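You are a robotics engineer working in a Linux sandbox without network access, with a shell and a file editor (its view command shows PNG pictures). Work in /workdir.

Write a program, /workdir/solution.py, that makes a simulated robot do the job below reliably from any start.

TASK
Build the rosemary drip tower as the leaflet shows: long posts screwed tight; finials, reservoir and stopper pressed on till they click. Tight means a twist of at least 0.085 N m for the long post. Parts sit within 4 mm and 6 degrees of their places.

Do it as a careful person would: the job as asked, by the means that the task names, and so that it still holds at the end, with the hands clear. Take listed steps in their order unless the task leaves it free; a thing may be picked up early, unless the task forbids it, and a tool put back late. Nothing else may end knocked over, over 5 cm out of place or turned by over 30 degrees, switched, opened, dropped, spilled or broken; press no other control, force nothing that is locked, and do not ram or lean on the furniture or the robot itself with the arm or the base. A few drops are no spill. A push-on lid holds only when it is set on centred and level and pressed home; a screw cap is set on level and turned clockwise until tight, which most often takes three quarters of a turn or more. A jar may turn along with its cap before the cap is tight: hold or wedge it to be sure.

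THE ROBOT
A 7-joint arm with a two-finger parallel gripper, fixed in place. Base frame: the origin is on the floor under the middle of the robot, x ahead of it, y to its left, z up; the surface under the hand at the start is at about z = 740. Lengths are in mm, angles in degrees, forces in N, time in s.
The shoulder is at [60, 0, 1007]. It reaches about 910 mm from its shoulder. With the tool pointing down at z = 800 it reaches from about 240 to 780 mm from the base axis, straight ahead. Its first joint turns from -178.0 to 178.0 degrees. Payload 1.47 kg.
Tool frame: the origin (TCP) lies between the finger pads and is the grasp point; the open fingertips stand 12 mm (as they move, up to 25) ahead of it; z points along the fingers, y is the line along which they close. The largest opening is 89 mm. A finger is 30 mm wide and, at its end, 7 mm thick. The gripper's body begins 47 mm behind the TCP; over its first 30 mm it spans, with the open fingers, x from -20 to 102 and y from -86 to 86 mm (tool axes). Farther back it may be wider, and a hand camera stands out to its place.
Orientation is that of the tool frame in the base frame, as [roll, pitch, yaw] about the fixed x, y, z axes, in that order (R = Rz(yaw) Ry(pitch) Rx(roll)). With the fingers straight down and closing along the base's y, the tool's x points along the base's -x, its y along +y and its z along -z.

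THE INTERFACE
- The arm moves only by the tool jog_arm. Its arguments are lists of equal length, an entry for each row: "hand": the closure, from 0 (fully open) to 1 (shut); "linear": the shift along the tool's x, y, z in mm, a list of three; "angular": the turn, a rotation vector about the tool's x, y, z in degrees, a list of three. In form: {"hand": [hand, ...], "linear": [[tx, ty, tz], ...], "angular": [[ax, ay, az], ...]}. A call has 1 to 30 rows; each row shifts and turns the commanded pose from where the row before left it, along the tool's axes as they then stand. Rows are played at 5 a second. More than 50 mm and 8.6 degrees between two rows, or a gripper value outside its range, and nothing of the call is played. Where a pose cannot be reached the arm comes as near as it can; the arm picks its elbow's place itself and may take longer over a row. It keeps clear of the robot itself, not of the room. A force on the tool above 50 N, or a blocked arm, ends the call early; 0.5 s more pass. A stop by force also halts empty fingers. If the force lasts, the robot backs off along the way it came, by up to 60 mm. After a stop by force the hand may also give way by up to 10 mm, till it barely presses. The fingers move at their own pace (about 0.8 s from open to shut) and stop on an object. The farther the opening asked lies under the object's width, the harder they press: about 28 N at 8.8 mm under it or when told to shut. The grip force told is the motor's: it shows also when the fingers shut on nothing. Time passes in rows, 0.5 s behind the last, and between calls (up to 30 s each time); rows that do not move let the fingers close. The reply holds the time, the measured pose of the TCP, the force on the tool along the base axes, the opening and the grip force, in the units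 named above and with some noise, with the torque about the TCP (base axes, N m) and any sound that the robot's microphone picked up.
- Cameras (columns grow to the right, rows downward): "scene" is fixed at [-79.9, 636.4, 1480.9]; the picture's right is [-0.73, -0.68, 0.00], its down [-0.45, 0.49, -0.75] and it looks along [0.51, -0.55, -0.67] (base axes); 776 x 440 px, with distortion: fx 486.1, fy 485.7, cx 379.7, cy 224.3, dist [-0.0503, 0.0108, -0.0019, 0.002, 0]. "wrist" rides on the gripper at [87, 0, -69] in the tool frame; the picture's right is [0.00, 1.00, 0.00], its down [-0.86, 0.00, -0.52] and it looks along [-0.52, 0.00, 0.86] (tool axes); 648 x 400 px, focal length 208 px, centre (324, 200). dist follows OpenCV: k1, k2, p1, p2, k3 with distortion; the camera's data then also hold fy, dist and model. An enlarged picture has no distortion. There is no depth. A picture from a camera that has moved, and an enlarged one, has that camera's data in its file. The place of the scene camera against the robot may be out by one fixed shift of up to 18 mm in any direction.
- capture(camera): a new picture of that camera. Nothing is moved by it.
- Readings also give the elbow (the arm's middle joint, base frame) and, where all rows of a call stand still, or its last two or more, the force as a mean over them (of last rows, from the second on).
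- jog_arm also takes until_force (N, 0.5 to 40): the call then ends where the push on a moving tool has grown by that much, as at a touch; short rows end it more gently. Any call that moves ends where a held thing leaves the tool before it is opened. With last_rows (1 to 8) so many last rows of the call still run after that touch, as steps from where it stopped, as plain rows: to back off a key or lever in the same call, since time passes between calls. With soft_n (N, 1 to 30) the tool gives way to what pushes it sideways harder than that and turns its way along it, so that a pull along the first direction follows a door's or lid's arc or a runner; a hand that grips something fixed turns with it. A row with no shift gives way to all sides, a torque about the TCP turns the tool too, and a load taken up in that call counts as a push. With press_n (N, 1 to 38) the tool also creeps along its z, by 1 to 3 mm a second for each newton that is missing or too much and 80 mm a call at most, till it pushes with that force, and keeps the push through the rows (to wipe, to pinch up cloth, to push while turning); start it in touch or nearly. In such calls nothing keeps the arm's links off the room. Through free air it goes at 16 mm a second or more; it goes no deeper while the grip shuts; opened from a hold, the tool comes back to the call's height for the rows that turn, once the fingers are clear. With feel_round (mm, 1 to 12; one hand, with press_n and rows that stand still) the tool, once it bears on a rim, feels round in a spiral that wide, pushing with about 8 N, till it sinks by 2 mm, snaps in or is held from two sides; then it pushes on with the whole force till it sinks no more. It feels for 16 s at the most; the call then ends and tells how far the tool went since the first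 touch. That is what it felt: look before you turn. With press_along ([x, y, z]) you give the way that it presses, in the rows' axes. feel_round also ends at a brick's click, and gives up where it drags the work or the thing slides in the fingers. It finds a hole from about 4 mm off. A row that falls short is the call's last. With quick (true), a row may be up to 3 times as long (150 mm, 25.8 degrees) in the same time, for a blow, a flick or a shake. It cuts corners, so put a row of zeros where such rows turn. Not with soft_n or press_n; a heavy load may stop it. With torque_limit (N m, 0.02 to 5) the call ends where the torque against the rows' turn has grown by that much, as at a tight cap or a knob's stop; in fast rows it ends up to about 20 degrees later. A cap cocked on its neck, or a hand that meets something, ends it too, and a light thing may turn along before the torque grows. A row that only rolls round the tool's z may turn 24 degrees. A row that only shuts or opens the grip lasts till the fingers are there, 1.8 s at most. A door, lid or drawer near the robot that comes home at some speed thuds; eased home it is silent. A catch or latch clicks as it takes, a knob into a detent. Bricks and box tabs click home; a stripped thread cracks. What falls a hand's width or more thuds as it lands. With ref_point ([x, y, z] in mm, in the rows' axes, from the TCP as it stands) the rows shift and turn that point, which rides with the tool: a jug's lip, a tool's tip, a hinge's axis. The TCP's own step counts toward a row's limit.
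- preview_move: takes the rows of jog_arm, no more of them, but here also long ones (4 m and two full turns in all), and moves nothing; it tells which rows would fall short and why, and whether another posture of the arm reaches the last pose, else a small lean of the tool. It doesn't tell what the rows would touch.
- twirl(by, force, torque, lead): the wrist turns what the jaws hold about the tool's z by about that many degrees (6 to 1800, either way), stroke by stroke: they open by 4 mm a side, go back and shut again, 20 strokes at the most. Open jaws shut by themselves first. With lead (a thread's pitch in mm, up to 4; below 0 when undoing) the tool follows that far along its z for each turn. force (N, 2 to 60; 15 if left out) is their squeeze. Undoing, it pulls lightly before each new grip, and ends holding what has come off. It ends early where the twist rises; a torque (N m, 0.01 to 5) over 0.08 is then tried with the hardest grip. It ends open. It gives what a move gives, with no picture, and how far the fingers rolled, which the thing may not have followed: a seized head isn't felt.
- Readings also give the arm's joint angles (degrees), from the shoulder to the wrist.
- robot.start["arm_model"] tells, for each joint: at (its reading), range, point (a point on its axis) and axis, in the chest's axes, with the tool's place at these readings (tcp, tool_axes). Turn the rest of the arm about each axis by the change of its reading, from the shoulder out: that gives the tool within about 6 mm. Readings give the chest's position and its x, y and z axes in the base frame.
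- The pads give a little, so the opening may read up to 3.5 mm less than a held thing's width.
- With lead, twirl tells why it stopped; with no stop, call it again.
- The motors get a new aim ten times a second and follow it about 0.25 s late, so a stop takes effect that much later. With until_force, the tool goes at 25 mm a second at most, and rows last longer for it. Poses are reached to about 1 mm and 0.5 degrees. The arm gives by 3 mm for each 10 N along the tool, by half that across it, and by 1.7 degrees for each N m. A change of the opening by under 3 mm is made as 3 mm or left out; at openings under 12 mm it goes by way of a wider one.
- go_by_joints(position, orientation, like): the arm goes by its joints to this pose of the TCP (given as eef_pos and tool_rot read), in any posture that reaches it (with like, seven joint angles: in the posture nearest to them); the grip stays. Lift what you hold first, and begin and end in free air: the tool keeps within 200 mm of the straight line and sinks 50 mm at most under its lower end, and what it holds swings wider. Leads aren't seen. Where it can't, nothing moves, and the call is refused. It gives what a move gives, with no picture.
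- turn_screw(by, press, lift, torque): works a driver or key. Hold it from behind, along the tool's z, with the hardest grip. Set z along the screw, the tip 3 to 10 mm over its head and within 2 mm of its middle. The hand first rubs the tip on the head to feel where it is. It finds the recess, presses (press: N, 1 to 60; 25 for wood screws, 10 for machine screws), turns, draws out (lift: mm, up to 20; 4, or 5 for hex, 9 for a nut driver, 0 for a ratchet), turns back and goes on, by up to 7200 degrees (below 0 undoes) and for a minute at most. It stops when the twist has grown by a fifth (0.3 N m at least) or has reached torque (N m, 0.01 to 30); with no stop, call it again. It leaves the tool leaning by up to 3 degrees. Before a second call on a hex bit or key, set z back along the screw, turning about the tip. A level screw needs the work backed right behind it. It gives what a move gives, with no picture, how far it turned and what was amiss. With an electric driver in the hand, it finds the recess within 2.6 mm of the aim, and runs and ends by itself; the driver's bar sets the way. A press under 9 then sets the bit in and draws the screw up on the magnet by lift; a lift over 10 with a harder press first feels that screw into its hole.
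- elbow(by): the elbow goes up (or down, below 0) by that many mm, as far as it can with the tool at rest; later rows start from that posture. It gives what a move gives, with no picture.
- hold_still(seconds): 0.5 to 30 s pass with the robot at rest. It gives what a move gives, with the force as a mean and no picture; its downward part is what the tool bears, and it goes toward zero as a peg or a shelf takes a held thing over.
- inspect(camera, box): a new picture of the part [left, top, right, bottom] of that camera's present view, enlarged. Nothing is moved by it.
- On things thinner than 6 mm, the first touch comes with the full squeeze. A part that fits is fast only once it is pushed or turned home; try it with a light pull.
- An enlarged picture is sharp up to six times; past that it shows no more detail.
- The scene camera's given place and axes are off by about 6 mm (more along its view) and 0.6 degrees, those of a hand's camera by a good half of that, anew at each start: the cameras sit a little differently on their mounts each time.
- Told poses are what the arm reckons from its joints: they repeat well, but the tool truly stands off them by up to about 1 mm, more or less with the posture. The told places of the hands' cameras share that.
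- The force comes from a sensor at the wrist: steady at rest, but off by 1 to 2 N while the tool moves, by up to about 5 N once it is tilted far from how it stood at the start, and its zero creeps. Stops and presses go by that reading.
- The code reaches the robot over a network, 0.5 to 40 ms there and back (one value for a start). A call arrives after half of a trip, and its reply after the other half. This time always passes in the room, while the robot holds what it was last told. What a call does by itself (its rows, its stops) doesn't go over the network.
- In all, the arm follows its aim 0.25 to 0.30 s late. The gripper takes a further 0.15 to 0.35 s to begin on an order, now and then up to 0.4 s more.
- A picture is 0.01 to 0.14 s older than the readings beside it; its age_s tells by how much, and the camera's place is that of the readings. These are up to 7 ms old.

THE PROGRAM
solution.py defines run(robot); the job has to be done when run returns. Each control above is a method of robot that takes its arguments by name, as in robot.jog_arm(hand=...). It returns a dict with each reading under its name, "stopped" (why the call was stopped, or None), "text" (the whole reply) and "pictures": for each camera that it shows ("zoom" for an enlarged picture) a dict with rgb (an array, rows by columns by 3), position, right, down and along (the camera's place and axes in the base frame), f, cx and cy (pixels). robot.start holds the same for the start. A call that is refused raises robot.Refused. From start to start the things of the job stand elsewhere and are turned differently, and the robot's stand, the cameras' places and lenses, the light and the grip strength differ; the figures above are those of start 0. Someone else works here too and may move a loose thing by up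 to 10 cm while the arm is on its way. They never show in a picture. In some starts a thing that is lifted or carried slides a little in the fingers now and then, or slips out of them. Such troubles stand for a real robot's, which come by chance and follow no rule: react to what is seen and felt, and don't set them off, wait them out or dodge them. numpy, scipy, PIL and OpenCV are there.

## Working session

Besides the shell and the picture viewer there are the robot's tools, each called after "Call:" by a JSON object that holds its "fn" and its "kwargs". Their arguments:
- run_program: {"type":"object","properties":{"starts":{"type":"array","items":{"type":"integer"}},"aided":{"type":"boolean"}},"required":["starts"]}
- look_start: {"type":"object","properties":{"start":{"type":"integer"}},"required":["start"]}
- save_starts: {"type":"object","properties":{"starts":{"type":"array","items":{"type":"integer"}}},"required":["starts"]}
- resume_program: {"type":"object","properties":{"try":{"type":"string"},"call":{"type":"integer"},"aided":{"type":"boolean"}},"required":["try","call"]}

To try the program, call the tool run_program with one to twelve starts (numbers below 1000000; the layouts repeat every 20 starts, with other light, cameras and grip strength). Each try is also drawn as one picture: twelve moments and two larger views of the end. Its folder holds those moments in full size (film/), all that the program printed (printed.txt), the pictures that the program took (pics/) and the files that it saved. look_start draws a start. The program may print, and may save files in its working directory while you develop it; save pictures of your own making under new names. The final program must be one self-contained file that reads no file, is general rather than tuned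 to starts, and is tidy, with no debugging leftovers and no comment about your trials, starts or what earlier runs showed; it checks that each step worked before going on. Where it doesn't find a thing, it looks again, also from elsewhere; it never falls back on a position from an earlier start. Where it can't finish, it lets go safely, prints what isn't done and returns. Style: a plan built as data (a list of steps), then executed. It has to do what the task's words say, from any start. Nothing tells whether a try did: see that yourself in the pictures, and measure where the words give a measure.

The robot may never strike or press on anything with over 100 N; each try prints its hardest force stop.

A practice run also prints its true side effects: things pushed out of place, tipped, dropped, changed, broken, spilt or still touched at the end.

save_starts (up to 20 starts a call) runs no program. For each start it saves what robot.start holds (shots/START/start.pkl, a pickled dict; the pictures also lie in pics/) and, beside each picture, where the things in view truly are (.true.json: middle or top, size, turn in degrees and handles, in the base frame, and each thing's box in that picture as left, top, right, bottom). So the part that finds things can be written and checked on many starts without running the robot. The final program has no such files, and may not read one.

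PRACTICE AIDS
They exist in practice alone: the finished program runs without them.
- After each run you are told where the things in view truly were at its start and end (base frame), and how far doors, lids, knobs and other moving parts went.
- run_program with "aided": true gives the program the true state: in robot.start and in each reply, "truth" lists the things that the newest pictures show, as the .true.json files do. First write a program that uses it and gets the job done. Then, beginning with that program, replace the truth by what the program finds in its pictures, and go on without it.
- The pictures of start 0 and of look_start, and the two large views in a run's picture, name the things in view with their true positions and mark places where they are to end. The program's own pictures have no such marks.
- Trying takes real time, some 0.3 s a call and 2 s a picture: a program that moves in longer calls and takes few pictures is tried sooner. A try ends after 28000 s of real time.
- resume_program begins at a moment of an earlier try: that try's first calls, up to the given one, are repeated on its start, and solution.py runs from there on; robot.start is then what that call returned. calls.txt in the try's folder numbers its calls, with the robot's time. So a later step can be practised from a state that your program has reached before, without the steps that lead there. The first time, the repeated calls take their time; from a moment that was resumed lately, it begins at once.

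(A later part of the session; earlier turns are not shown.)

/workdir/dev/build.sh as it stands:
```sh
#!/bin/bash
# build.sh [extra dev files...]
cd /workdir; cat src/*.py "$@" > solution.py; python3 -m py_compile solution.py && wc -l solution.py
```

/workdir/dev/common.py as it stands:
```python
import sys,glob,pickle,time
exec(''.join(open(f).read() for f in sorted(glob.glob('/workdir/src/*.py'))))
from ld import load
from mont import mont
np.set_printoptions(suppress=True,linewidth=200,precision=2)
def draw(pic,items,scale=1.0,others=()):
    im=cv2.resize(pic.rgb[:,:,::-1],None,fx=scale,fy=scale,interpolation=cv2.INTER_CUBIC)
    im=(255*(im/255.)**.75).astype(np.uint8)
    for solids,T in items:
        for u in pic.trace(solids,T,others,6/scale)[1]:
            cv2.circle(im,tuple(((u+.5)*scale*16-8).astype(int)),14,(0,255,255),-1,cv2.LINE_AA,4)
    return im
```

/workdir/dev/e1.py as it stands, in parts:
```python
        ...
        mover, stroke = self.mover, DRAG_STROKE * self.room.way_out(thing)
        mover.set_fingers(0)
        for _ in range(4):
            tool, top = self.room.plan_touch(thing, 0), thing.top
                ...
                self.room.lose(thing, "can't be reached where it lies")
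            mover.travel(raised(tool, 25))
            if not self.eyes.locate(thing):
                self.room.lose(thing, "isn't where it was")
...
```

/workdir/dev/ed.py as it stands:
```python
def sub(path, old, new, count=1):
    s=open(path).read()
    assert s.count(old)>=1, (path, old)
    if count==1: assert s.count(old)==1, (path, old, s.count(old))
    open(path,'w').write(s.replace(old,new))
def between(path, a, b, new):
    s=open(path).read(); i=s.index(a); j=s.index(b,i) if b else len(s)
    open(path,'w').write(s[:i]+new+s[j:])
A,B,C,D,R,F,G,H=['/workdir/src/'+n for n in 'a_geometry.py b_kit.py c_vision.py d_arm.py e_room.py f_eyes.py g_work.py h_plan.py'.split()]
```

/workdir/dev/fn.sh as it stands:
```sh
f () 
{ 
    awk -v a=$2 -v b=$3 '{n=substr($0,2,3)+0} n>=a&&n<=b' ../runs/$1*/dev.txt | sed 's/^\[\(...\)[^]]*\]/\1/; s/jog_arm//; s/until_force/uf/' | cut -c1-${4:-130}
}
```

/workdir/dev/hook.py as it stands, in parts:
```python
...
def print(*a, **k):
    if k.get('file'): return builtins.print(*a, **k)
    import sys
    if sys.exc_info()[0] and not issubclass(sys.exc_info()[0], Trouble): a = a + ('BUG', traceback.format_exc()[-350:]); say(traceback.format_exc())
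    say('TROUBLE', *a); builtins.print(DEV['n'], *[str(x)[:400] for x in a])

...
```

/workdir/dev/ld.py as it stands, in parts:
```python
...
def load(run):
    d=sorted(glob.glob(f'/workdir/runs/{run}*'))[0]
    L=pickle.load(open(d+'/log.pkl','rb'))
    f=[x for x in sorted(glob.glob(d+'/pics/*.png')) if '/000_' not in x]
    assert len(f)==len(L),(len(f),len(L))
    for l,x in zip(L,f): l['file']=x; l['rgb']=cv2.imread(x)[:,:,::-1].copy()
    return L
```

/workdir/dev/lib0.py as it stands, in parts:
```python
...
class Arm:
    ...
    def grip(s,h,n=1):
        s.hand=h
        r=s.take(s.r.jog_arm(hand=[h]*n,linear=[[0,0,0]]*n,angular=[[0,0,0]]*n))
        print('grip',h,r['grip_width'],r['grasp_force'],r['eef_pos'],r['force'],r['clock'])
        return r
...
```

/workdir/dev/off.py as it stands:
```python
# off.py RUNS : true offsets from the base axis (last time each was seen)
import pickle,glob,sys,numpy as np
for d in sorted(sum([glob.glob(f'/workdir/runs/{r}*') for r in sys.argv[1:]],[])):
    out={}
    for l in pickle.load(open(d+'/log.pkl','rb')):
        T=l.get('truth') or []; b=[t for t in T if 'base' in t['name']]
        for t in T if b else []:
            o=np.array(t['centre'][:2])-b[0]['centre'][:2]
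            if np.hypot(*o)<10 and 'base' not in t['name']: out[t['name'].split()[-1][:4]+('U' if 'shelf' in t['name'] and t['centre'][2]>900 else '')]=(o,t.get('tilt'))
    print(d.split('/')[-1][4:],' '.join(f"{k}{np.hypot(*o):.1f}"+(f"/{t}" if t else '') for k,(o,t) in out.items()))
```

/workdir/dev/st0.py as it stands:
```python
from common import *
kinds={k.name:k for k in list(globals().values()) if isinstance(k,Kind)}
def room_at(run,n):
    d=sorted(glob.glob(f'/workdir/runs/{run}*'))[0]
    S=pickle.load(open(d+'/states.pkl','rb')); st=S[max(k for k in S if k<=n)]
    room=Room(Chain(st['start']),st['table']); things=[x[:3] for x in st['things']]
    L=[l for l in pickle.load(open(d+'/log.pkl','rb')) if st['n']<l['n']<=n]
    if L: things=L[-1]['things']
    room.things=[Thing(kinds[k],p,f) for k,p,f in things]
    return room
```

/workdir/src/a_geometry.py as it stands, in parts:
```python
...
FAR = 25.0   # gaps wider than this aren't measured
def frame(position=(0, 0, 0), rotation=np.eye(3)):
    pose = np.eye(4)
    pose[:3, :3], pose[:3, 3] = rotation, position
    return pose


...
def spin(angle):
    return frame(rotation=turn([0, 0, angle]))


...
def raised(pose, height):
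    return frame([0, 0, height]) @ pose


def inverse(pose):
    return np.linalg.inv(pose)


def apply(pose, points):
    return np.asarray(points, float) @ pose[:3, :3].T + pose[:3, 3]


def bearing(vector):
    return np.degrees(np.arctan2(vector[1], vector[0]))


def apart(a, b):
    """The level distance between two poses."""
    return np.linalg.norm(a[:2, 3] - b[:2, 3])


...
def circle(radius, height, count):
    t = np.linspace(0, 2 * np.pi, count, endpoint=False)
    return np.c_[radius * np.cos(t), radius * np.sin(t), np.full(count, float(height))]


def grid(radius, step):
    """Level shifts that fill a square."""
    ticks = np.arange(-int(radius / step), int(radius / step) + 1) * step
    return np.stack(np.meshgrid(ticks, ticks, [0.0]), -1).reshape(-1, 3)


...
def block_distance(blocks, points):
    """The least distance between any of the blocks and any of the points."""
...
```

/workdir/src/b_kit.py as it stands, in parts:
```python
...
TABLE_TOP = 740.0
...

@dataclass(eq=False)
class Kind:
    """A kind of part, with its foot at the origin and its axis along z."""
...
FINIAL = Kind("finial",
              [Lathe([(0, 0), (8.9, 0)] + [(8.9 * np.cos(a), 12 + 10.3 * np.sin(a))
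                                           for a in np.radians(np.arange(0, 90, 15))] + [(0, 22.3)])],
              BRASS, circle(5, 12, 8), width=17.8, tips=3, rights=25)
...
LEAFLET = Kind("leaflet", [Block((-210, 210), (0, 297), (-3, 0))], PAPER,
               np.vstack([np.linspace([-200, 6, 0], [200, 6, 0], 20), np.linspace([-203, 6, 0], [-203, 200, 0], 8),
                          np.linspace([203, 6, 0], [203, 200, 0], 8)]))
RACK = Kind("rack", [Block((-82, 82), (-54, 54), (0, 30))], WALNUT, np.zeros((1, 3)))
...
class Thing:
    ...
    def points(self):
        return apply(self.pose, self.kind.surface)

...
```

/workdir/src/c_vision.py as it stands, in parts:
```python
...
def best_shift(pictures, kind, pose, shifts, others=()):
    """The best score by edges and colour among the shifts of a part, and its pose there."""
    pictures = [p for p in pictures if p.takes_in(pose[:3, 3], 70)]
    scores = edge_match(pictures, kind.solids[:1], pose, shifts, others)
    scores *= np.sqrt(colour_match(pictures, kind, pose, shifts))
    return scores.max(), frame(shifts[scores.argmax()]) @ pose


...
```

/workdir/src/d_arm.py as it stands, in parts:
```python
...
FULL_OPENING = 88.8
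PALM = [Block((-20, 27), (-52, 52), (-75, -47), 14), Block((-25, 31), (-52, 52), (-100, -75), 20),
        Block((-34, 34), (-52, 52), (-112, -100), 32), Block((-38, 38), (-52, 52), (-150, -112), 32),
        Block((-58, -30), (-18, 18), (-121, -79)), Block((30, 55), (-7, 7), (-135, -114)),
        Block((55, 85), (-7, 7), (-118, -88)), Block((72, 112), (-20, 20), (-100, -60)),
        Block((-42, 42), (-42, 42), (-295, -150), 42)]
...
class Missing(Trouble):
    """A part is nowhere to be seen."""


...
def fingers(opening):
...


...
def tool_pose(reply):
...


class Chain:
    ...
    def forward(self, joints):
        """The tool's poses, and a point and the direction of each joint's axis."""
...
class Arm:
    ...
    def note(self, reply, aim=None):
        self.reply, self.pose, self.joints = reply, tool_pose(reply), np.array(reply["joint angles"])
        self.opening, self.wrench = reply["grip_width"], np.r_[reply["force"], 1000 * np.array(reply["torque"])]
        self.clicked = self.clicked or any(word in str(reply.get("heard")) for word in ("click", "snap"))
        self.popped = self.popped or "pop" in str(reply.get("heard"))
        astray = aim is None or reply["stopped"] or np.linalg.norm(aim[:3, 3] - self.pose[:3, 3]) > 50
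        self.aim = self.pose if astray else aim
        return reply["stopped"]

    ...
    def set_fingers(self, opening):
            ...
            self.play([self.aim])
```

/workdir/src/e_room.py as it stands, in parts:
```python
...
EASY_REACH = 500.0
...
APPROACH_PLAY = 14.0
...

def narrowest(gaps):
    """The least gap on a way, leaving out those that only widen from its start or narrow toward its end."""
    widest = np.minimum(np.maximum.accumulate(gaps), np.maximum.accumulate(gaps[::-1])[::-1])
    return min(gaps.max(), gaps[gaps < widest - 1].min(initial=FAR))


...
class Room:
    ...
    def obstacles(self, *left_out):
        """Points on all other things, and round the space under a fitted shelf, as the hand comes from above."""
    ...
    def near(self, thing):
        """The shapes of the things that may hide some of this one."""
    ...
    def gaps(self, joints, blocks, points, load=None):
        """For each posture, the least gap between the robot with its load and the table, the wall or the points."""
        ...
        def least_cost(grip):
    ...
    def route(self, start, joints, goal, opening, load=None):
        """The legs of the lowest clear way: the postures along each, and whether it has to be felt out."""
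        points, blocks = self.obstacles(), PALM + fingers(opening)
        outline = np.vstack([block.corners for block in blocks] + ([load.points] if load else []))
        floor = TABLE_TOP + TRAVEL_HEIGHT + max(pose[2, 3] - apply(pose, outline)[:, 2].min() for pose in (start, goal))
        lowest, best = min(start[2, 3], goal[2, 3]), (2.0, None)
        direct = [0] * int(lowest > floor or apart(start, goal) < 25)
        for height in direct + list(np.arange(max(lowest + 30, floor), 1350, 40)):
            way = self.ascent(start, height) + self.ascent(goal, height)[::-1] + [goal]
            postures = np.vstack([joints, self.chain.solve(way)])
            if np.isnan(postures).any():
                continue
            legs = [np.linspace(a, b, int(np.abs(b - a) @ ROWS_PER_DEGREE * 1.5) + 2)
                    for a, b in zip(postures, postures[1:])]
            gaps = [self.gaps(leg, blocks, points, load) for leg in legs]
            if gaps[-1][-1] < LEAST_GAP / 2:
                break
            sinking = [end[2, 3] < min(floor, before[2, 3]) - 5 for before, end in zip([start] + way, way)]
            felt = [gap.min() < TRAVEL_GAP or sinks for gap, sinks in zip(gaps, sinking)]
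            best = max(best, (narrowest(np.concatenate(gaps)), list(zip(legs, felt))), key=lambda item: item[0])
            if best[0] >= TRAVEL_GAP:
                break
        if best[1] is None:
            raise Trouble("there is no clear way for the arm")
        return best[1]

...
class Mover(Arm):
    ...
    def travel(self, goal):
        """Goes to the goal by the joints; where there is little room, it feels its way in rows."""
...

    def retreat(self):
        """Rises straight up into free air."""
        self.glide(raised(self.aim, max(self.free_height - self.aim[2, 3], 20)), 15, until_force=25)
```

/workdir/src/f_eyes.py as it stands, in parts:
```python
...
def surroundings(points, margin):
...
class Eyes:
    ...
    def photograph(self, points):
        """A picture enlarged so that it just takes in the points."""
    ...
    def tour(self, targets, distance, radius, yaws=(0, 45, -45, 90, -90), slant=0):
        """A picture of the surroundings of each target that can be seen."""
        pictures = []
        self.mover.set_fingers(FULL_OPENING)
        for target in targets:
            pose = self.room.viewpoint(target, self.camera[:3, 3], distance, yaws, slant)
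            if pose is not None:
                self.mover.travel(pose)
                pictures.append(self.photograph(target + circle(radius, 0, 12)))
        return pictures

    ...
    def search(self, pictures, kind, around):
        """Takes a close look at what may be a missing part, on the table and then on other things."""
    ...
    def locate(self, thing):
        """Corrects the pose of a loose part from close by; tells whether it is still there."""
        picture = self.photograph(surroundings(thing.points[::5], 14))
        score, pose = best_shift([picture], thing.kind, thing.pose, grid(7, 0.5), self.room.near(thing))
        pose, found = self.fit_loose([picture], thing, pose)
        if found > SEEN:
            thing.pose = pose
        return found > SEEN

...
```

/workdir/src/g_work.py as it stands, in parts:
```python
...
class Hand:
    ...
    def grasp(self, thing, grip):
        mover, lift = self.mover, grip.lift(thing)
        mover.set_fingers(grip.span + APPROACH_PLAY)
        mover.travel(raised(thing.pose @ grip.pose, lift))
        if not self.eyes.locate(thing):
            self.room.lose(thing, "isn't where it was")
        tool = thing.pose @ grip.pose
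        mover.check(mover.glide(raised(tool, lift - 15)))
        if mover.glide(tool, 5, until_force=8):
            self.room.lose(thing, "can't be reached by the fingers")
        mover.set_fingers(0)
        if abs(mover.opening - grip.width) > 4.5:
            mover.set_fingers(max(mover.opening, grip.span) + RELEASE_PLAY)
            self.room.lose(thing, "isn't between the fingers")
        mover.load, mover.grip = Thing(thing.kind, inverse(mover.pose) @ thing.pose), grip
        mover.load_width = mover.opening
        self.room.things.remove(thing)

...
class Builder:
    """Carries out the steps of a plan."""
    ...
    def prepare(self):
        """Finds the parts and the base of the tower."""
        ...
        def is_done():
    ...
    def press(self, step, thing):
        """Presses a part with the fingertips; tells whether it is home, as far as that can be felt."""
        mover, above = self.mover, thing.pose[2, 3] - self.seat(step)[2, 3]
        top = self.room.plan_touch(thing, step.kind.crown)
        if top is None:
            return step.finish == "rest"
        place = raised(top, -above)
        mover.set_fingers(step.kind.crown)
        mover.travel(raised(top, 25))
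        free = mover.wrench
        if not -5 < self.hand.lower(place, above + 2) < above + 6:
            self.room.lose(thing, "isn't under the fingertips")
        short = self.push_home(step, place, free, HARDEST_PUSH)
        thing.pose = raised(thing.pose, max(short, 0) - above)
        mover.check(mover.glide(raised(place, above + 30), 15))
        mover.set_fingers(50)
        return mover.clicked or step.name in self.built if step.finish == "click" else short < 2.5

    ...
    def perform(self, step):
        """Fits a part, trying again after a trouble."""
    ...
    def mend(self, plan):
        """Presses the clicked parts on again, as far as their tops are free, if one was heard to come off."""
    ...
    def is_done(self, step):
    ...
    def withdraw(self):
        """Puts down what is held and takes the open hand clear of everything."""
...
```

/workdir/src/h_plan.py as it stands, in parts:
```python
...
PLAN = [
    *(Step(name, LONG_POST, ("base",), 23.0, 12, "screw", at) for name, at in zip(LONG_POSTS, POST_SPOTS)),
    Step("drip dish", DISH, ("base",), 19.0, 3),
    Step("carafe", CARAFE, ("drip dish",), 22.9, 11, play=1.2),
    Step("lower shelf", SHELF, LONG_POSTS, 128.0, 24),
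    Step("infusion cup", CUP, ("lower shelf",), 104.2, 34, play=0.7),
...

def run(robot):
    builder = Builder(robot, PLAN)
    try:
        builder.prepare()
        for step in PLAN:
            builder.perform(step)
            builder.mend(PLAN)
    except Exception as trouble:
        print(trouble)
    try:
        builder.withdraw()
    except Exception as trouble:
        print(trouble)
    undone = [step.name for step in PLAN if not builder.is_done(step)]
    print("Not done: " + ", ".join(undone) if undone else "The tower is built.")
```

```bash
cd /workdir/dev; python3 off.py 030; for d in ../runs/030*; do tail -1 $d/dev.txt | cut -c1-60; grep -c "=== STATE" $d/dev.txt; done | paste - - | cut -c1-100; source fn.sh; f 030_start55 500 535 170
```

```text
start41 dish2.0 cara2.0 shelU2.0 shel1.0 cup1.4 filt1.0 pod2.0 lid2.0 valv2.0
start42 dish1.0 cara2.2 shelU1.0 shel1.0 cup1.4 filt1.0 pod1.0 lid1.0 valv0.0
start44 dish1.0 cara1.0 shelU1.0 shel1.0 cup0.0 filt1.0 pod2.2 lid2.0 valv2.0
start45 dish1.4 cara1.4 shelU1.0 shel1.0 cup1.0 filt1.0 pod1.0 lid1.4 valv2.0
start46 dish0.0 cara1.4 shelU1.4 shel1.0 cup1.0 filt0.0 pod0.0 lid1.0 valv1.4
start48 dish1.4 cara2.2 shelU1.0 shel1.0 cup1.0 filt1.4 pod1.4 lid1.4 valv2.0
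start50 dish1.0 cara1.4 shelU0.0 shel1.0 cup1.0 filt0.0 pod1.0 lid0.0 valv1.4
start52 dish0.0 cara1.4 shelU0.0 shel1.4 cup1.0 filt1.4 pod0.0 lid0.0 valv0.0
start54 dish1.4 cara1.0 shelU1.4 shel1.0 cup2.0 filt2.0 pod2.2 lid2.0 valv2.2
start55 dish1.0 cara1.0 shelU1.0 shel1.0 cup2.2 filt2.0 pod2.0 lid2.2 valv2.2
start56 dish1.0 cara2.0 shelU1.0 shel1.0 cup1.4 filt1.4 pod1.0 lid1.0 valv2.2
start57 dish1.4 cara1.4 shelU0.0 shel1.0 cup1.4 filt2.0 pod1.0 lid1.0 valv0.0
[582 1121.6    82]   jog_arm 1  [424.8, 387.3, 1171.0] F [-0	21
[577 1151.3   103]   jog_arm 1  [374.4, 430.9, 1174.5] F [-0	21
[625 1262.1    99]   jog_arm 1  [518.7, -18.4, 1175.9] F [0.	21
[579 1220.2    87]   jog_arm 1  [463.8, 148.8, 1175.0] F [-0	21
[583 1171.2   105]   jog_arm 1  [402.3, 403.1, 1173.5] F [0.	21
[662 1337.9   126]   jog_arm 1  [535.7, 360.6, 1176.1] F [-0	21
[585 1131.4    83]   jog_arm 1  [463.9, 365.4, 1175.4] F [-0	21
[588 1175.2   107]   jog_arm 1  [324.1, 481.6, 1175.5] F [-1	21
[588 1176.5    81]   jog_arm 1  [336.4, 442.1, 1175.0] F [0.	21
[763 1418.0   123]   jog_arm 1  [393.2, 373.9, 1174.2] F [-1	21
[624 1218.7   118]   jog_arm 1  [452.4, 476.6, 1175.4] F [1.	21
[547 1086.5    79]   jog_arm 1  [323.0, 421.6, 1171.1] F [0.	21
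500   go_by_joints 0  [822.0, 239.9, 853.4] F [-0.7, -0.1, -0.4] w 43.8   [ 14  65   1  43  15  51 -38]
501   go_by_joints 0  [366.2, 391.9, 1017.4] F [-0.6, 0.2, -0.8] w 43.8   [ 48 -12   1 130  15  40 -32]
502    fit fit found 0.90 shift [-0.05  0.8  -0.38] turn [-0.22  0.15 -0.07]
502    fit fit found 0.91 shift [-0.34 -0.07 -0.08] turn [-0.3   0.14 -0.13]
502    fit fit found 0.90 shift [-0.2   0.16  0.28] turn [ 1.15 -0.41 -0.14]
502    fit fit found 0.89 shift [-0.25  0.29 -0.12] turn [-1.82  0.71 -0.  ]
502    fit fit found 0.91 shift [-0.34 -0.07 -0.08] turn [-0.3   0.14 -0.13]
502    fit fit_turn found 0.91 shift [-0.02  0.03  0.  ] turn [-0.01 -0.   -0.69]
503    fit locate_tower found 0.62 shift [-0.11 -0.03 -0.03] turn [0.   0.   0.15]
504    1  [366.8, 390.1, 1017.0] F [-1.1, 0.1, -0.4] w 43.8   
505    4 {'uf': 6.0} [366.4, 390.4, 1001.8] F [-1.0, 0.0, -0.4] w 43.8   
506    29 {'uf': 6.0} [367.2, 390.8, 977.6] F [-0.6, 0.2, 0.7] w 43.8 stopped in row 29: the force on the tool changed by as much as was asked; t  
506 short -0.6
507    1  [366.1, 390.7, 977.7] F [-0.4, 0.2, 0.5] w 43.8   
508    1  [366.3, 391.0, 977.6] F [-1.0, -0.2, 0.0] w 55.6   
509    3  [366.2, 390.7, 1019.9] F [-1.1, -0.1, -0.2] w 55.6   
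510    fit locate_tower found 0.56 shift [ 0.13 -0.32 -0.04] turn [0.   0.   0.15]
510    fit locate_seated found 0.90 shift [-0.41  0.41 -1.22] turn [-0.33  0.06 -0.17]
510 === STATE upper shelf
510 plan finial ('cost 1.6 lean 0', array([ 0. ,  0. , 28.1]), 'tilt 0->0')
511    1  [366.2, 390.7, 1019.7] F [-1.0, -0.1, -0.3] w 31.5   
512   go_by_joints 0  [465.2, 240.2, 1014.6] F [-0.9, -0.1, -0.1] w 31.5   [ 34  -1  -4 111   0  70   1]
513    23 {'uf': 10.0} [465.5, 240.5, 813.1] F [-0.9, -0.4, 0.0] w 31.5   
514    fit fit_loose found 0.01 shift [ 0.05 -0.06 -0.  ] turn [0. 0. 0.]
514 TROUBLE finial 1: the finial isn't where it was
515    2  [466.2, 240.3, 813.1] F [-0.5, -0.3, -0.2] w 31.5   
516    2 {'uf': 25} [465.5, 240.0, 833.4] F [-0.9, 0.2, -0.4] w 31.5   
517    1  [465.4, 240.0, 833.3] F [-0.7, -0.1, -0.3] w 88.9   
518    7 {'uf': 10.0} [465.5, 240.1, 863.7] F [-0.7, -0.3, -0.2] w 88.9   
519    30 {'uf': 10.0} [465.3, 308.0, 930.5] F [1.2, -4.6, -3.8] w 87.5 stopped in row 23: the force on the tool changed by as much as was asked; t  
519 TROUBLE finial 1: the arm was stopped: stopped in row 23: the force on the tool changed by as much as was asked; the commanded pose now lies on the row's line, as far
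520    2  [465.2, 307.9, 930.3] F [1.0, -4.8, -3.9] w 87.5   
521    2 {'uf': 25} [464.4, 309.6, 952.5] F [-1.5, -4.1, -3.2] w 88.5   
522    30 {'uf': 10.0} [425.1, 388.3, 1059.0] F [-0.9, -0.2, -0.2] w 88.9   
523    18 {'uf': 10.0} [383.0, 418.1, 1125.0] F [-0.6, 0.2, -0.3] w 88.9   
525   go_by_joints 0  [450.2, 352.3, 1122.5] F [-0.5, 0.1, -0.2] w 88.9   [39 14 -1 74  9 95 71]
527   go_by_joints 0  [408.5, 206.1, 1060.5] F [-1.0, 0.0, -0.3] w 88.9   [ 31 -26  -1 131   0  60   0]
529   go_by_joints 0  [446.8, 290.1, 1063.2] F [-0.8, -0.8, 0.2] w 88.9   [ 41   3   0  97  -8  83 -68]
531   go_by_joints 0  [500.8, 199.4, 1062.9] F [-0.9, -0.2, -0.4] w 88.9   [ 30   3 -10  97   9  83  68]
532 SEARCH finial [466. 240. 751.] 3
533   go_by_joints 0  [504.9, 261.9, 848.3] F [-0.7, -0.5, -0.1] w 88.9   [ 30  18   1 115  -2  48 -57]
535   go_by_joints 0  [504.8, 262.2, 958.9] F [-1.1, -0.2, 0.0] w 88.9   [ 29  10   2 106  -1  64 -58]
```

```bash
cd /workdir/dev && cat t31.py | head -20; cat > t36.py <<'E'
from st0 import *
room=room_at('030_start55',514)
room.things=[t for t in room.things if not(t.kind is FINIAL and apart(t.pose,frame([466,240,0]))<10)]
d=glob.glob('/workdir/runs/030_start55')[0]
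T={n:(name,kw,text) for n,name,kw,text in pickle.load(open(d+'/texts.pkl','rb'))}
import re
def rd(n):
    t=T[n][2]; g=lambda k: eval(re.search(k+r': (\[.*?\])',t).group(1))
    return tool_pose(dict(eef_pos=g('eef_pos'),tool_rot=g('tool_rot'))),np.array(g('joint angles')),g('torque')
start,j,_=rd(517); goal,jg,_=rd(523); hit,jh,tq=rd(519)
print(j,jg,jh,tq)
pts=room.obstacles(); blocks=PALM+fingers(88.9)
print('gap at hit',room.gaps(jh[None],blocks,pts), [round(block_distance([b],apply(inverse(hit),pts)),1) for b in blocks])
for leg,felt in room.route(start,j,goal,88.9):
    print(felt,room.chain.forward(leg)[0][-1,:3,3],room.gaps(leg,blocks,pts).round(0))
E
python3 t36.py
```

```text
from common import *
kinds={k.name:k for k in list(globals().values()) if isinstance(k,Kind)}
from scipy.optimize import minimize
def pic(run,n):
    d=sorted(glob.glob(f'/workdir/runs/{run}*'))[0]
    L=pickle.load(open(d+'/log.pkl','rb')); F=[x for x in sorted(glob.glob(d+'/pics/*.png')) if '/000_' not in x][-len(L):]
    l,f=[(l,f) for l,f in zip(L,F) if l['n']==n][0]
    l['rgb']=cv2.imread(f)[:,:,::-1].copy()
    p=Picture(l,l['mount']); return p.without(apply(l['tool'],b.corners) for b in fingers(l['w'])),l
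if __name__=='__main__':
  for run,n in [(sys.argv[1],int(a)) for a in sys.argv[2:]]:
    p,l=pic(run,n); kind=kinds[l['load'][0]]; tool=l['tool']; exp=tool@l['load'][1]; pads=tool@frame([0,0,fingertips(47)-6])
    res=[]
    rng=np.random.default_rng(0)
    for k in range(40):
        x=rng.normal(size=6)*[3,2,3,5,5,5]; g=pads@nudge(x)@inverse(pads)@exp
        T,f=fit_pose([p],kind.solids,g,[3,3,3,3,3,3],(),(12,8,5,3,2,2),pads)
        D=inverse(pads)@T@inverse(exp)@pads
        res.append((f,D[:3,3],turn_vector(D)))
    for r in sorted(res,key=score_of)[:3]: print(run,'%.2f'%r[0],r[1],r[2])
[ 32.9  11.3  -2.3 127.1   0.8  41.4   0. ] [ 43.5  15.4  16.2  71.8 -12.4  96.7 -68.7] [ 35.5  10.    3.3 110.8  -4.6  60.1 -20.6] [0.06, -0.27, 0.12]
gap at hit [0.] [np.float64(7.4), np.float64(25.0), np.float64(25.0), np.float64(25.0), np.float64(25.0), np.float64(25.0), np.float64(25.0), np.float64(25.0), np.float64(25.0), np.float64(25.0), np.float64(25.0), np.float64(25.0), np.float64(25.0), np.float64(0.0), np.float64(0.0), np.float64(0.0), np.float64(6.3)]
True [465.4 240.  863.3] [0. 0. 0. 0. 0. 0. 0.]
True [ 383.   418.1 1125. ] [ 0.  0.  0.  0.  0.  0.  0.  0.  0.  0.  0.  0.  0.  0.  0.  0.  0.  0.  0.  0.  0.  0.  0.  0.  0.  0.  0.  0.  0.  4.  8. 12. 16. 20. 25. 25. 25. 25. 25. 25. 25. 25. 25. 25. 25. 25. 25. 25. 25.
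 25. 25. 25. 25. 25. 25. 25. 25. 25. 25. 25. 25. 25. 25. 25. 25. 25.]
```

```bash
cd /workdir/dev && cat > e2.py <<'E'
from ed import *
between(R,'def narrowest(','@dataclass\nclass Carry','''def narrowest(gaps, places):
    """The least gap on a way, leaving out those that widen steadily as it leads sideways off either end."""
    sideways = [np.maximum(np.linalg.norm(places[:, :2] - places[end, :2], axis=1) - 6, 0) for end in (0, -1)]
    expected = np.minimum(gaps[0] + sideways[0] / 4, gaps[-1] + sideways[1] / 4)
    return gaps[gaps < expected - 1].min(initial=FAR)


''')
sub(R,'''            best = max(best, (narrowest(np.concatenate(gaps)), list(zip(legs, felt))), key=lambda item: item[0])
''','''            least = narrowest(np.concatenate(gaps), self.chain.forward(np.vstack(legs))[0][:, :3, 3])
            best = max(best, (least, list(zip(legs, felt))), key=lambda item: item[0])
''')
sub(R,'''    def retreat(self):''','''    def reach(self, goal, opening):
        """Takes the empty hand to the goal; the fingers close before it sets out, and open only once it is there."""
        if opening < self.opening:
            self.set_fingers(opening)
        self.travel(goal)
        self.set_fingers(opening)

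    def retreat(self):''')
sub(F,'''        self.mover.set_fingers(FULL_OPENING)
        for target''','''        for target''')
sub(F,'''                self.mover.travel(pose)
                pictures.append(self.photograph(target + circle(radius''','''                self.mover.reach(pose, FULL_OPENING)
                pictures.append(self.photograph(target + circle(radius''')
sub(G,'''        mover.set_fingers(grip.span + APPROACH_PLAY)
        mover.travel(raised(thing.pose @ grip.pose, lift))
''','''        mover.reach(raised(thing.pose @ grip.pose, lift), grip.span + APPROACH_PLAY)
''')
sub(G,'''        mover.set_fingers(0)
        for _ in range(4):''','''        for _ in range(4):''')
sub(G,'''            mover.travel(raised(tool, 25))
''','''            mover.reach(raised(tool, 25), 0)
''')
sub(G,'''        mover.set_fingers(step.kind.crown)
        mover.travel(raised(top, 25))
''','''        mover.reach(raised(top, 25), step.kind.crown)
''')
E
python3 e2.py; python3 t36.py | tail -n +3 | cut -c1-150; cat t30.py
```

```text
True [465.4 240.  983.3] [ 0.  0.  0.  0.  0.  0.  0.  0.  0.  0.  0.  0.  0.  4. 11. 15. 21. 21. 25. 25.]
False [ 383.   418.1 1125. ] [25. 25. 25. 25. 25. 25. 25. 25. 25. 25. 25. 25. 25. 25. 25. 25. 25. 25. 25. 25. 25. 25. 25. 25. 25. 25. 25. 25. 25. 25. 
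 25. 25. 25. 25. 25. 25. 25. 25. 25. 25. 25. 25. 25.]
# offline: plans and routes of every step in saved states
from common import *
import common
kinds={k.name:k for k in list(globals().values()) if isinstance(k,Kind)}
for d in sorted(sum([glob.glob(f'/workdir/runs/{r}') for r in sys.argv[1:]],[])):
    try: S=pickle.load(open(d+'/states.pkl','rb'))
    except Exception: continue
    LEGS,FELT=[],[]
    out=d.split('/')[-1]+':'
    for n in sorted(S):
        st=S[n]; room=Room(Chain(st['start']),st['table']); b=Builder.__new__(Builder); b.room=room; b.built={}
        for k,p,f,name in st['things']:
            room.things.append(Thing(kinds[k],p,f))
            if name: b.built[name]=room.things[-1]
        todo=[s for s in PLAN if s.name not in b.built]
        if not todo: continue
        step=todo[0]
        try: thing=room.nearest(step.kind)
        except Trouble: continue
        seat,lift=b.seat(step),b.hover(step)
        grips=top_grips(step.kind,SLANT_WEIGHTS[step.finish]) if tilt(thing.pose)<45 else []
        c=room.plan_carry(thing,[seat],grips,lift); tag=''
        if c is None:
            kind=thing.kind; goals=[s@kind.stances[0] for s in room.spare_spots(thing)[:4]]
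            c=tilt(thing.pose)<45 and room.plan_carry(thing,goals,top_grips(kind))
            if not c and not kind.symmetry: c=room.plan_carry(thing,goals,side_grips(kind,[thing.pose,kind.stances[0]]))
            out+=f' [{step.name} staged {"NONE" if not c else round(c.cost)}]'; continue
        if c.cost>8: out+=f' [{step.name} c{c.cost:.0f}]'
        pick=raised(thing.pose@c.grip.pose,c.grip.lift(thing)); put=raised(seat@spin(c.turn)@c.grip.pose,lift)
        try:
            r1=room.route(st['aim'],room.chain.solve([st['aim']])[0],pick,c.grip.span+14)
            room.things.remove(thing)
            r2=room.route(pick,room.chain.solve([pick])[0],put,c.grip.width,Thing(thing.kind,inverse(c.grip.pose)))
            LEGS.append(len(r1)+len(r2))
            for tag,r in (('>',r1),('<',r2)):
                for leg,felt in r:
                    P=room.chain.forward(leg)[0]; L=np.linalg.norm(np.diff(P[:,:3,3],axis=0),axis=1).sum()
                    if felt: FELT.append(L)
                    if felt and L>260: out+=f' [{step.name} {tag} felt {L:.0f}]'
        except Trouble as e: out+=f' [{step.name} NOROUTE]'
        if step.finish=='click':
            t=Thing(step.kind,raised(seat,2)); room.things.append(t)
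            try: room.plan_press(t)
            except Trouble: out+=f' [{step.name} NOPRESS]'
    print(out,'legs %.1f felt %d %.0f mm'%(np.mean(LEGS),len(FELT),sum(FELT)),flush=True)
```

```bash
cd /workdir/dev && sed -i 's/try: room.plan_press(t)/try: assert room.plan_touch(t,step.kind.crown) is not None/; s/except Trouble: out+=f. \[{step.name} NOPRESS/except AssertionError: out+=f'"'"' [{step.name} NOPRESS/' t30.py && (timeout 550 python3 t30.py '030_start4*' > /tmp/o1 2>&1 & timeout 550 python3 t30.py '030_start5*' > /tmp/o2 2>&1; wait; cat /tmp/o1 /tmp/o2 | cut -c1-260)
```

```text
030_start41: [reservoir staged 17] legs 4.2 felt 9 939 mm
030_start42: [finial 3 c9] [reservoir staged 13] legs 3.7 felt 9 831 mm
030_start44: [reservoir staged 20] legs 3.7 felt 10 906 mm
030_start45: [reservoir staged 21] legs 3.7 felt 9 633 mm
030_start46: [long post 3 c11] [reservoir staged 17] legs 3.9 felt 11 1357 mm
030_start48: [drip dish staged 14] [upper shelf c9] [reservoir staged NONE] legs 3.8 felt 10 1199 mm
030_start50: [drip dish staged 2] [reservoir staged 11] legs 3.6 felt 8 754 mm
030_start52: [long post 2 c10] [long post 3 c15] [reservoir staged 11] legs 3.8 felt 9 753 mm
030_start54: [finial 3 c12] [reservoir staged 13] legs 3.6 felt 10 703 mm
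030_start55: [reservoir staged 12] legs 3.7 felt 10 786 mm
030_start56: [long post 1 c13] [long post 2 c13] [long post 3 c15] [upper shelf c14] [reservoir staged 12] legs 3.7 felt 9 715 mm
030_start57: [reservoir staged 13] legs 3.7 felt 10 951 mm
```

```bash
cd /workdir/dev && python3 - <<'E'
import pickle,glob,re,collections
c=collections.Counter(); h=collections.Counter()
for d in glob.glob('/workdir/runs/030*')+glob.glob('/workdir/runs/028*'):
    for n,name,kw,text in pickle.load(open(d+'/texts.pkl','rb')):
        m=re.search(r'heard: (.*)',text)
        if m: h[m.group(1)]+=1
        if name=='twirl':
            c[re.sub(r'\d+','#',' | '.join(l for l in text.split('\n') if l.startswith(('stopped','fingers rolled','strokes'))))[:250]]+=1
            last=text
print(c,h); print(last)
E
python3 lint.py 2>&1 | tail -30
```

```text
Counter({'fingers rolled: #.# | strokes: # | stopped: the twist at the wrist rose to the torque asked for': 72, 'fingers rolled: #.# | strokes: #': 43}) Counter({'snap': 109, 'thud': 4})
clock: 414.8
eef_pos: [532.9, 348.7, 858.7]
tool_rot: [-179.9, 0.1, -86.8]
force: [-0.4, 0.7, -0.9]
mean force: [-0.41, 0.99, -0.93]
torque: [-0.1, -0.05, -0.02]
grip_width: 24.9
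grasp_force: 0.0
joint angles: [49.9, 29.6, -16.1, 96.4, 9.6, 55.3, 117.1]
elbow: [193.0, 135.1, 1237.0]
chest position: [0.1, -0.0, 1006.9]
chest axes: [[1.0, 0.0, 0.0], [0.0, 1.0, 0.0], [0.0, 0.0, 1.0]]
fingers rolled: 1028.0
strokes: 8
stopped: the twist at the wrist rose to the torque asked for
unused local places in perches
unused local kind in add_rack
unused local tall in gaps
unused local outward in resting_costs
unused local height in aloft
unused local points in route
unused local points in surroundings
unused local target in look_from_both_sides
unused local distance in look_from_both_sides
unused local radius in look_from_both_sides
unused local places in take_stock
unused local heading in calibrate
unused local yaw in calibrate
unused local lean in calibrate
unused local aside in calibrate
unused local height in calibrate
unused local x in lambda
unused local sought in update_stock
unused local known in search
unused local score in locate
unused local picture in locate_seated
unused local truth in report
unused local names in save_state
undefined STATE in make_builder
unused local r in ll
unused local t in truth_near
unused local m in run
unused ['drop', 'run']
unused methods []
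long lines [1064, 1100, 1166, 1280, 1516, 2053, 2054, 2055, 2063, 2064, 2073, 2080, 2085, 2086, 2097, 2099, 2100, 2104, 2111, 2123, 2135, 2142, 2148, 2169]
```

```bash
cd /workdir/dev && ./build.sh && awk 'length>120{print NR": "$0}' ../solution.py; python3 lint.py | grep -v "unused local"; grep -n "#" ../solution.py | grep -v "^[0-9]*:# ---" | cut -c1-150
```

```text
2036 solution.py
1065:         return [t.shape for t in self.things if t is not thing and t.kind is not LEAFLET and apart(t.pose, thing.pose) < 160]
1101:             self.things.append(Thing(RACK, frame([*(one + other)[:2] / 2, TABLE_TOP]) @ spin(bearing(one - other) + 90)))
1167:             if best and least_cost(grip) > best.cost or block_distance(PALM, apply(inverse(grip.pose), kind.surface)) < 4:
1282:         awkward = np.abs(np.linalg.norm(offsets, axis=1) - EASY_REACH) + 12 * np.maximum(np.abs(bearing(offsets.T)) - 70, 0)
1524:         picture = self.photograph(surroundings(apply(self.mover.pose, load.points[load.points[:, 2] > tip - 30][::5]), 12))
undefined self in top
undefined points in top
unused ['run']
unused methods []
long lines [1065, 1101, 1167, 1282, 1524]
20:FAR = 25.0   # gaps wider than this aren't measured
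253:# Colours as (blueness, greenness, lightness) against the table, in log units, and their spread.
272:    patch: np.ndarray       # points that show this colour
273:    width: float = 0.0      # across the grip
274:    tips: float = 0.0       # the height of the fingertips in the grip
275:    ring: bool = False      # whether it is taken with one finger in its hole
276:    symmetry: int = 0       # the turn after which it looks the same; 0 if it is round
277:    crown: float = 0.0      # the opening at which the fingertips bear on its top
278:    plug: float = 0.0       # the radius of its foot, if that is wide and goes into a hole
279:    rights: int = 0         # a tilt from which it rights itself when it is let go
280:    perforated: tuple = ()  # heights at which small holes tell its foot from its top
401:    fitted: bool = False    # whether it is part of the tower
402:    strayed: bool = False   # whether it has left the place where it was laid out
443:SEEN = 0.4              # the share of a shape's edges that a picture has to show where it is expected
444:CLEARLY_SEEN = 0.52     # and where it may be any way round
790:LINK_BULGE = 48.0   # by which the forearm and the wrist are wider along the axes of their joints
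948:TRAVEL_HEIGHT = 85.0    # clears any loose part, also one that has been moved unseen
949:BUMP = 10.0             # the push at which a way counts as blocked
958:    pose: np.ndarray    # of the tool in the frame of the part
960:    span: float         # the widest section that the fingers have to pass
989:        width = kind.width - abs(side) * min(abs(lean) / 4, 4)     # a leaning finger dips only a corner into a ring
1038:    grip: Grip      # on the part where it rests
1039:    turn: float     # how far the goal is turned about its axis to suit the arm
1048:        self.shunned = []   # tool poses at which there was trouble
1335:# Yaw, lean, sideways offset and height of the tool for the pictures that show how the camera is mounted.
1522:        if kind.ring:       # the outer finger lies against its rim
1590:TOUCH = 6.0         # the push at which a part counts as resting
1591:GRIP_PUSH = 12.0    # the push that the fingers can give without sliding
1593:SIDE_GIVE = 0.12    # mm for each newton
1594:TIGHT = 0.13        # N m, with a margin over the 0.085 that is asked for
1597:DRAG_STROKE = 14.0  # twice as far as a part rolls before it leaves the fingertips
1599:# Where a part is tried when what it meets tells nothing of the way in.
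1607:    on: tuple               # the parts that carry it
1608:    height: float           # of its foot above the table
1609:    entry: float            # how far it goes into or over them
1610:    finish: str = "rest"    # rest, screw or click
1611:    at: tuple = (0, 0)      # its place on them
1612:    play: float = 0.0       # how far it can be shifted toward the tower's axis once it is in
1770:            if mover.opening > 5:   # it hangs by a thinner end
```

```bash
cd /workdir/dev && cat > e3.py <<'E'
from ed import *
sub(R,'''        return [t.shape for t in self.things if t is not thing and t.kind is not LEAFLET and apart(t.pose, thing.pose) < 160]
''','''        return [other.shape for other in self.things
                if other is not thing and other.kind is not LEAFLET and apart(other.pose, thing.pose) < 160]
''')
sub(R,'''            self.things.append(Thing(RACK, frame([*(one + other)[:2] / 2, TABLE_TOP]) @ spin(bearing(one - other) + 90)))
''','''            middle = frame([*(one + other)[:2] / 2, TABLE_TOP])
            self.things.append(Thing(RACK, middle @ spin(bearing(one - other) + 90)))
''')
sub(R,'''            if best and least_cost(grip) > best.cost or block_distance(PALM, apply(inverse(grip.pose), kind.surface)) < 4:
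                continue
''','''            if best and least_cost(grip) > best.cost:
                break
            if block_distance(PALM, apply(inverse(grip.pose), kind.surface)) < 4:
                continue
''')
sub(R,'''        awkward = np.abs(np.linalg.norm(offsets, axis=1) - EASY_REACH) + 12 * np.maximum(np.abs(bearing(offsets.T)) - 70, 0)
''','''        awkward = (np.abs(np.linalg.norm(offsets, axis=1) - EASY_REACH)
                   + 12 * np.maximum(np.abs(bearing(offsets.T)) - 70, 0))
''')
sub(F,'''        picture = self.photograph(surroundings(apply(self.mover.pose, load.points[load.points[:, 2] > tip - 30][::5]), 12))
''','''        showing = load.points[load.points[:, 2] > tip - 30]
        picture = self.photograph(surroundings(apply(self.mover.pose, showing[::5]), 12))
''')
sub(F,'''        score, pose = best_shift([picture], thing.kind, thing.pose, grid(7, 0.5), self.room.near(thing))
''','''        pose = best_shift([picture], thing.kind, thing.pose, grid(7, 0.5), self.room.near(thing))[1]
''')
sub(D,'''    """A part is nowhere to be seen."""''','''    """A part is nowhere to be seen, so trying again won't help."""''')
sub(G,'''            except Exception as trouble:
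                print(f"{step.name}: {trouble}")''','''            except Exception as trouble:    # whatever went wrong, the way on is to free the hand and look again
                print(f"{step.name}: {trouble}")''')
sub(D,'''        self.reply, self.pose, self.joints = reply, tool_pose(reply), np.array(reply["joint angles"])
''','''        self.pose, self.joints = tool_pose(reply), np.array(reply["joint angles"])
''')
between(H,'def run(robot):',None,'''def run(robot):
    builder = Builder(robot, PLAN)
    try:
        builder.prepare()
        for step in PLAN:
            builder.perform(step)
            builder.mend(PLAN)
    except Exception as trouble:
        print(f"giving up: {trouble}")
    try:
        builder.withdraw()
    except Exception as trouble:
        print(f"the hand stays where it is: {trouble}")
    undone = [step.name for step in PLAN if not builder.is_done(step)]
    print("Not done: " + ", ".join(undone) if undone else "The tower is built.")
''')
E
python3 e3.py; grep -n "\.reply" ../src/*.py hook.py | head; ./build.sh; python3 lint.py | grep -v "unused local"
```

```text
2042 solution.py
undefined self in top
undefined points in top
unused ['run']
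unused methods []
long lines []
```

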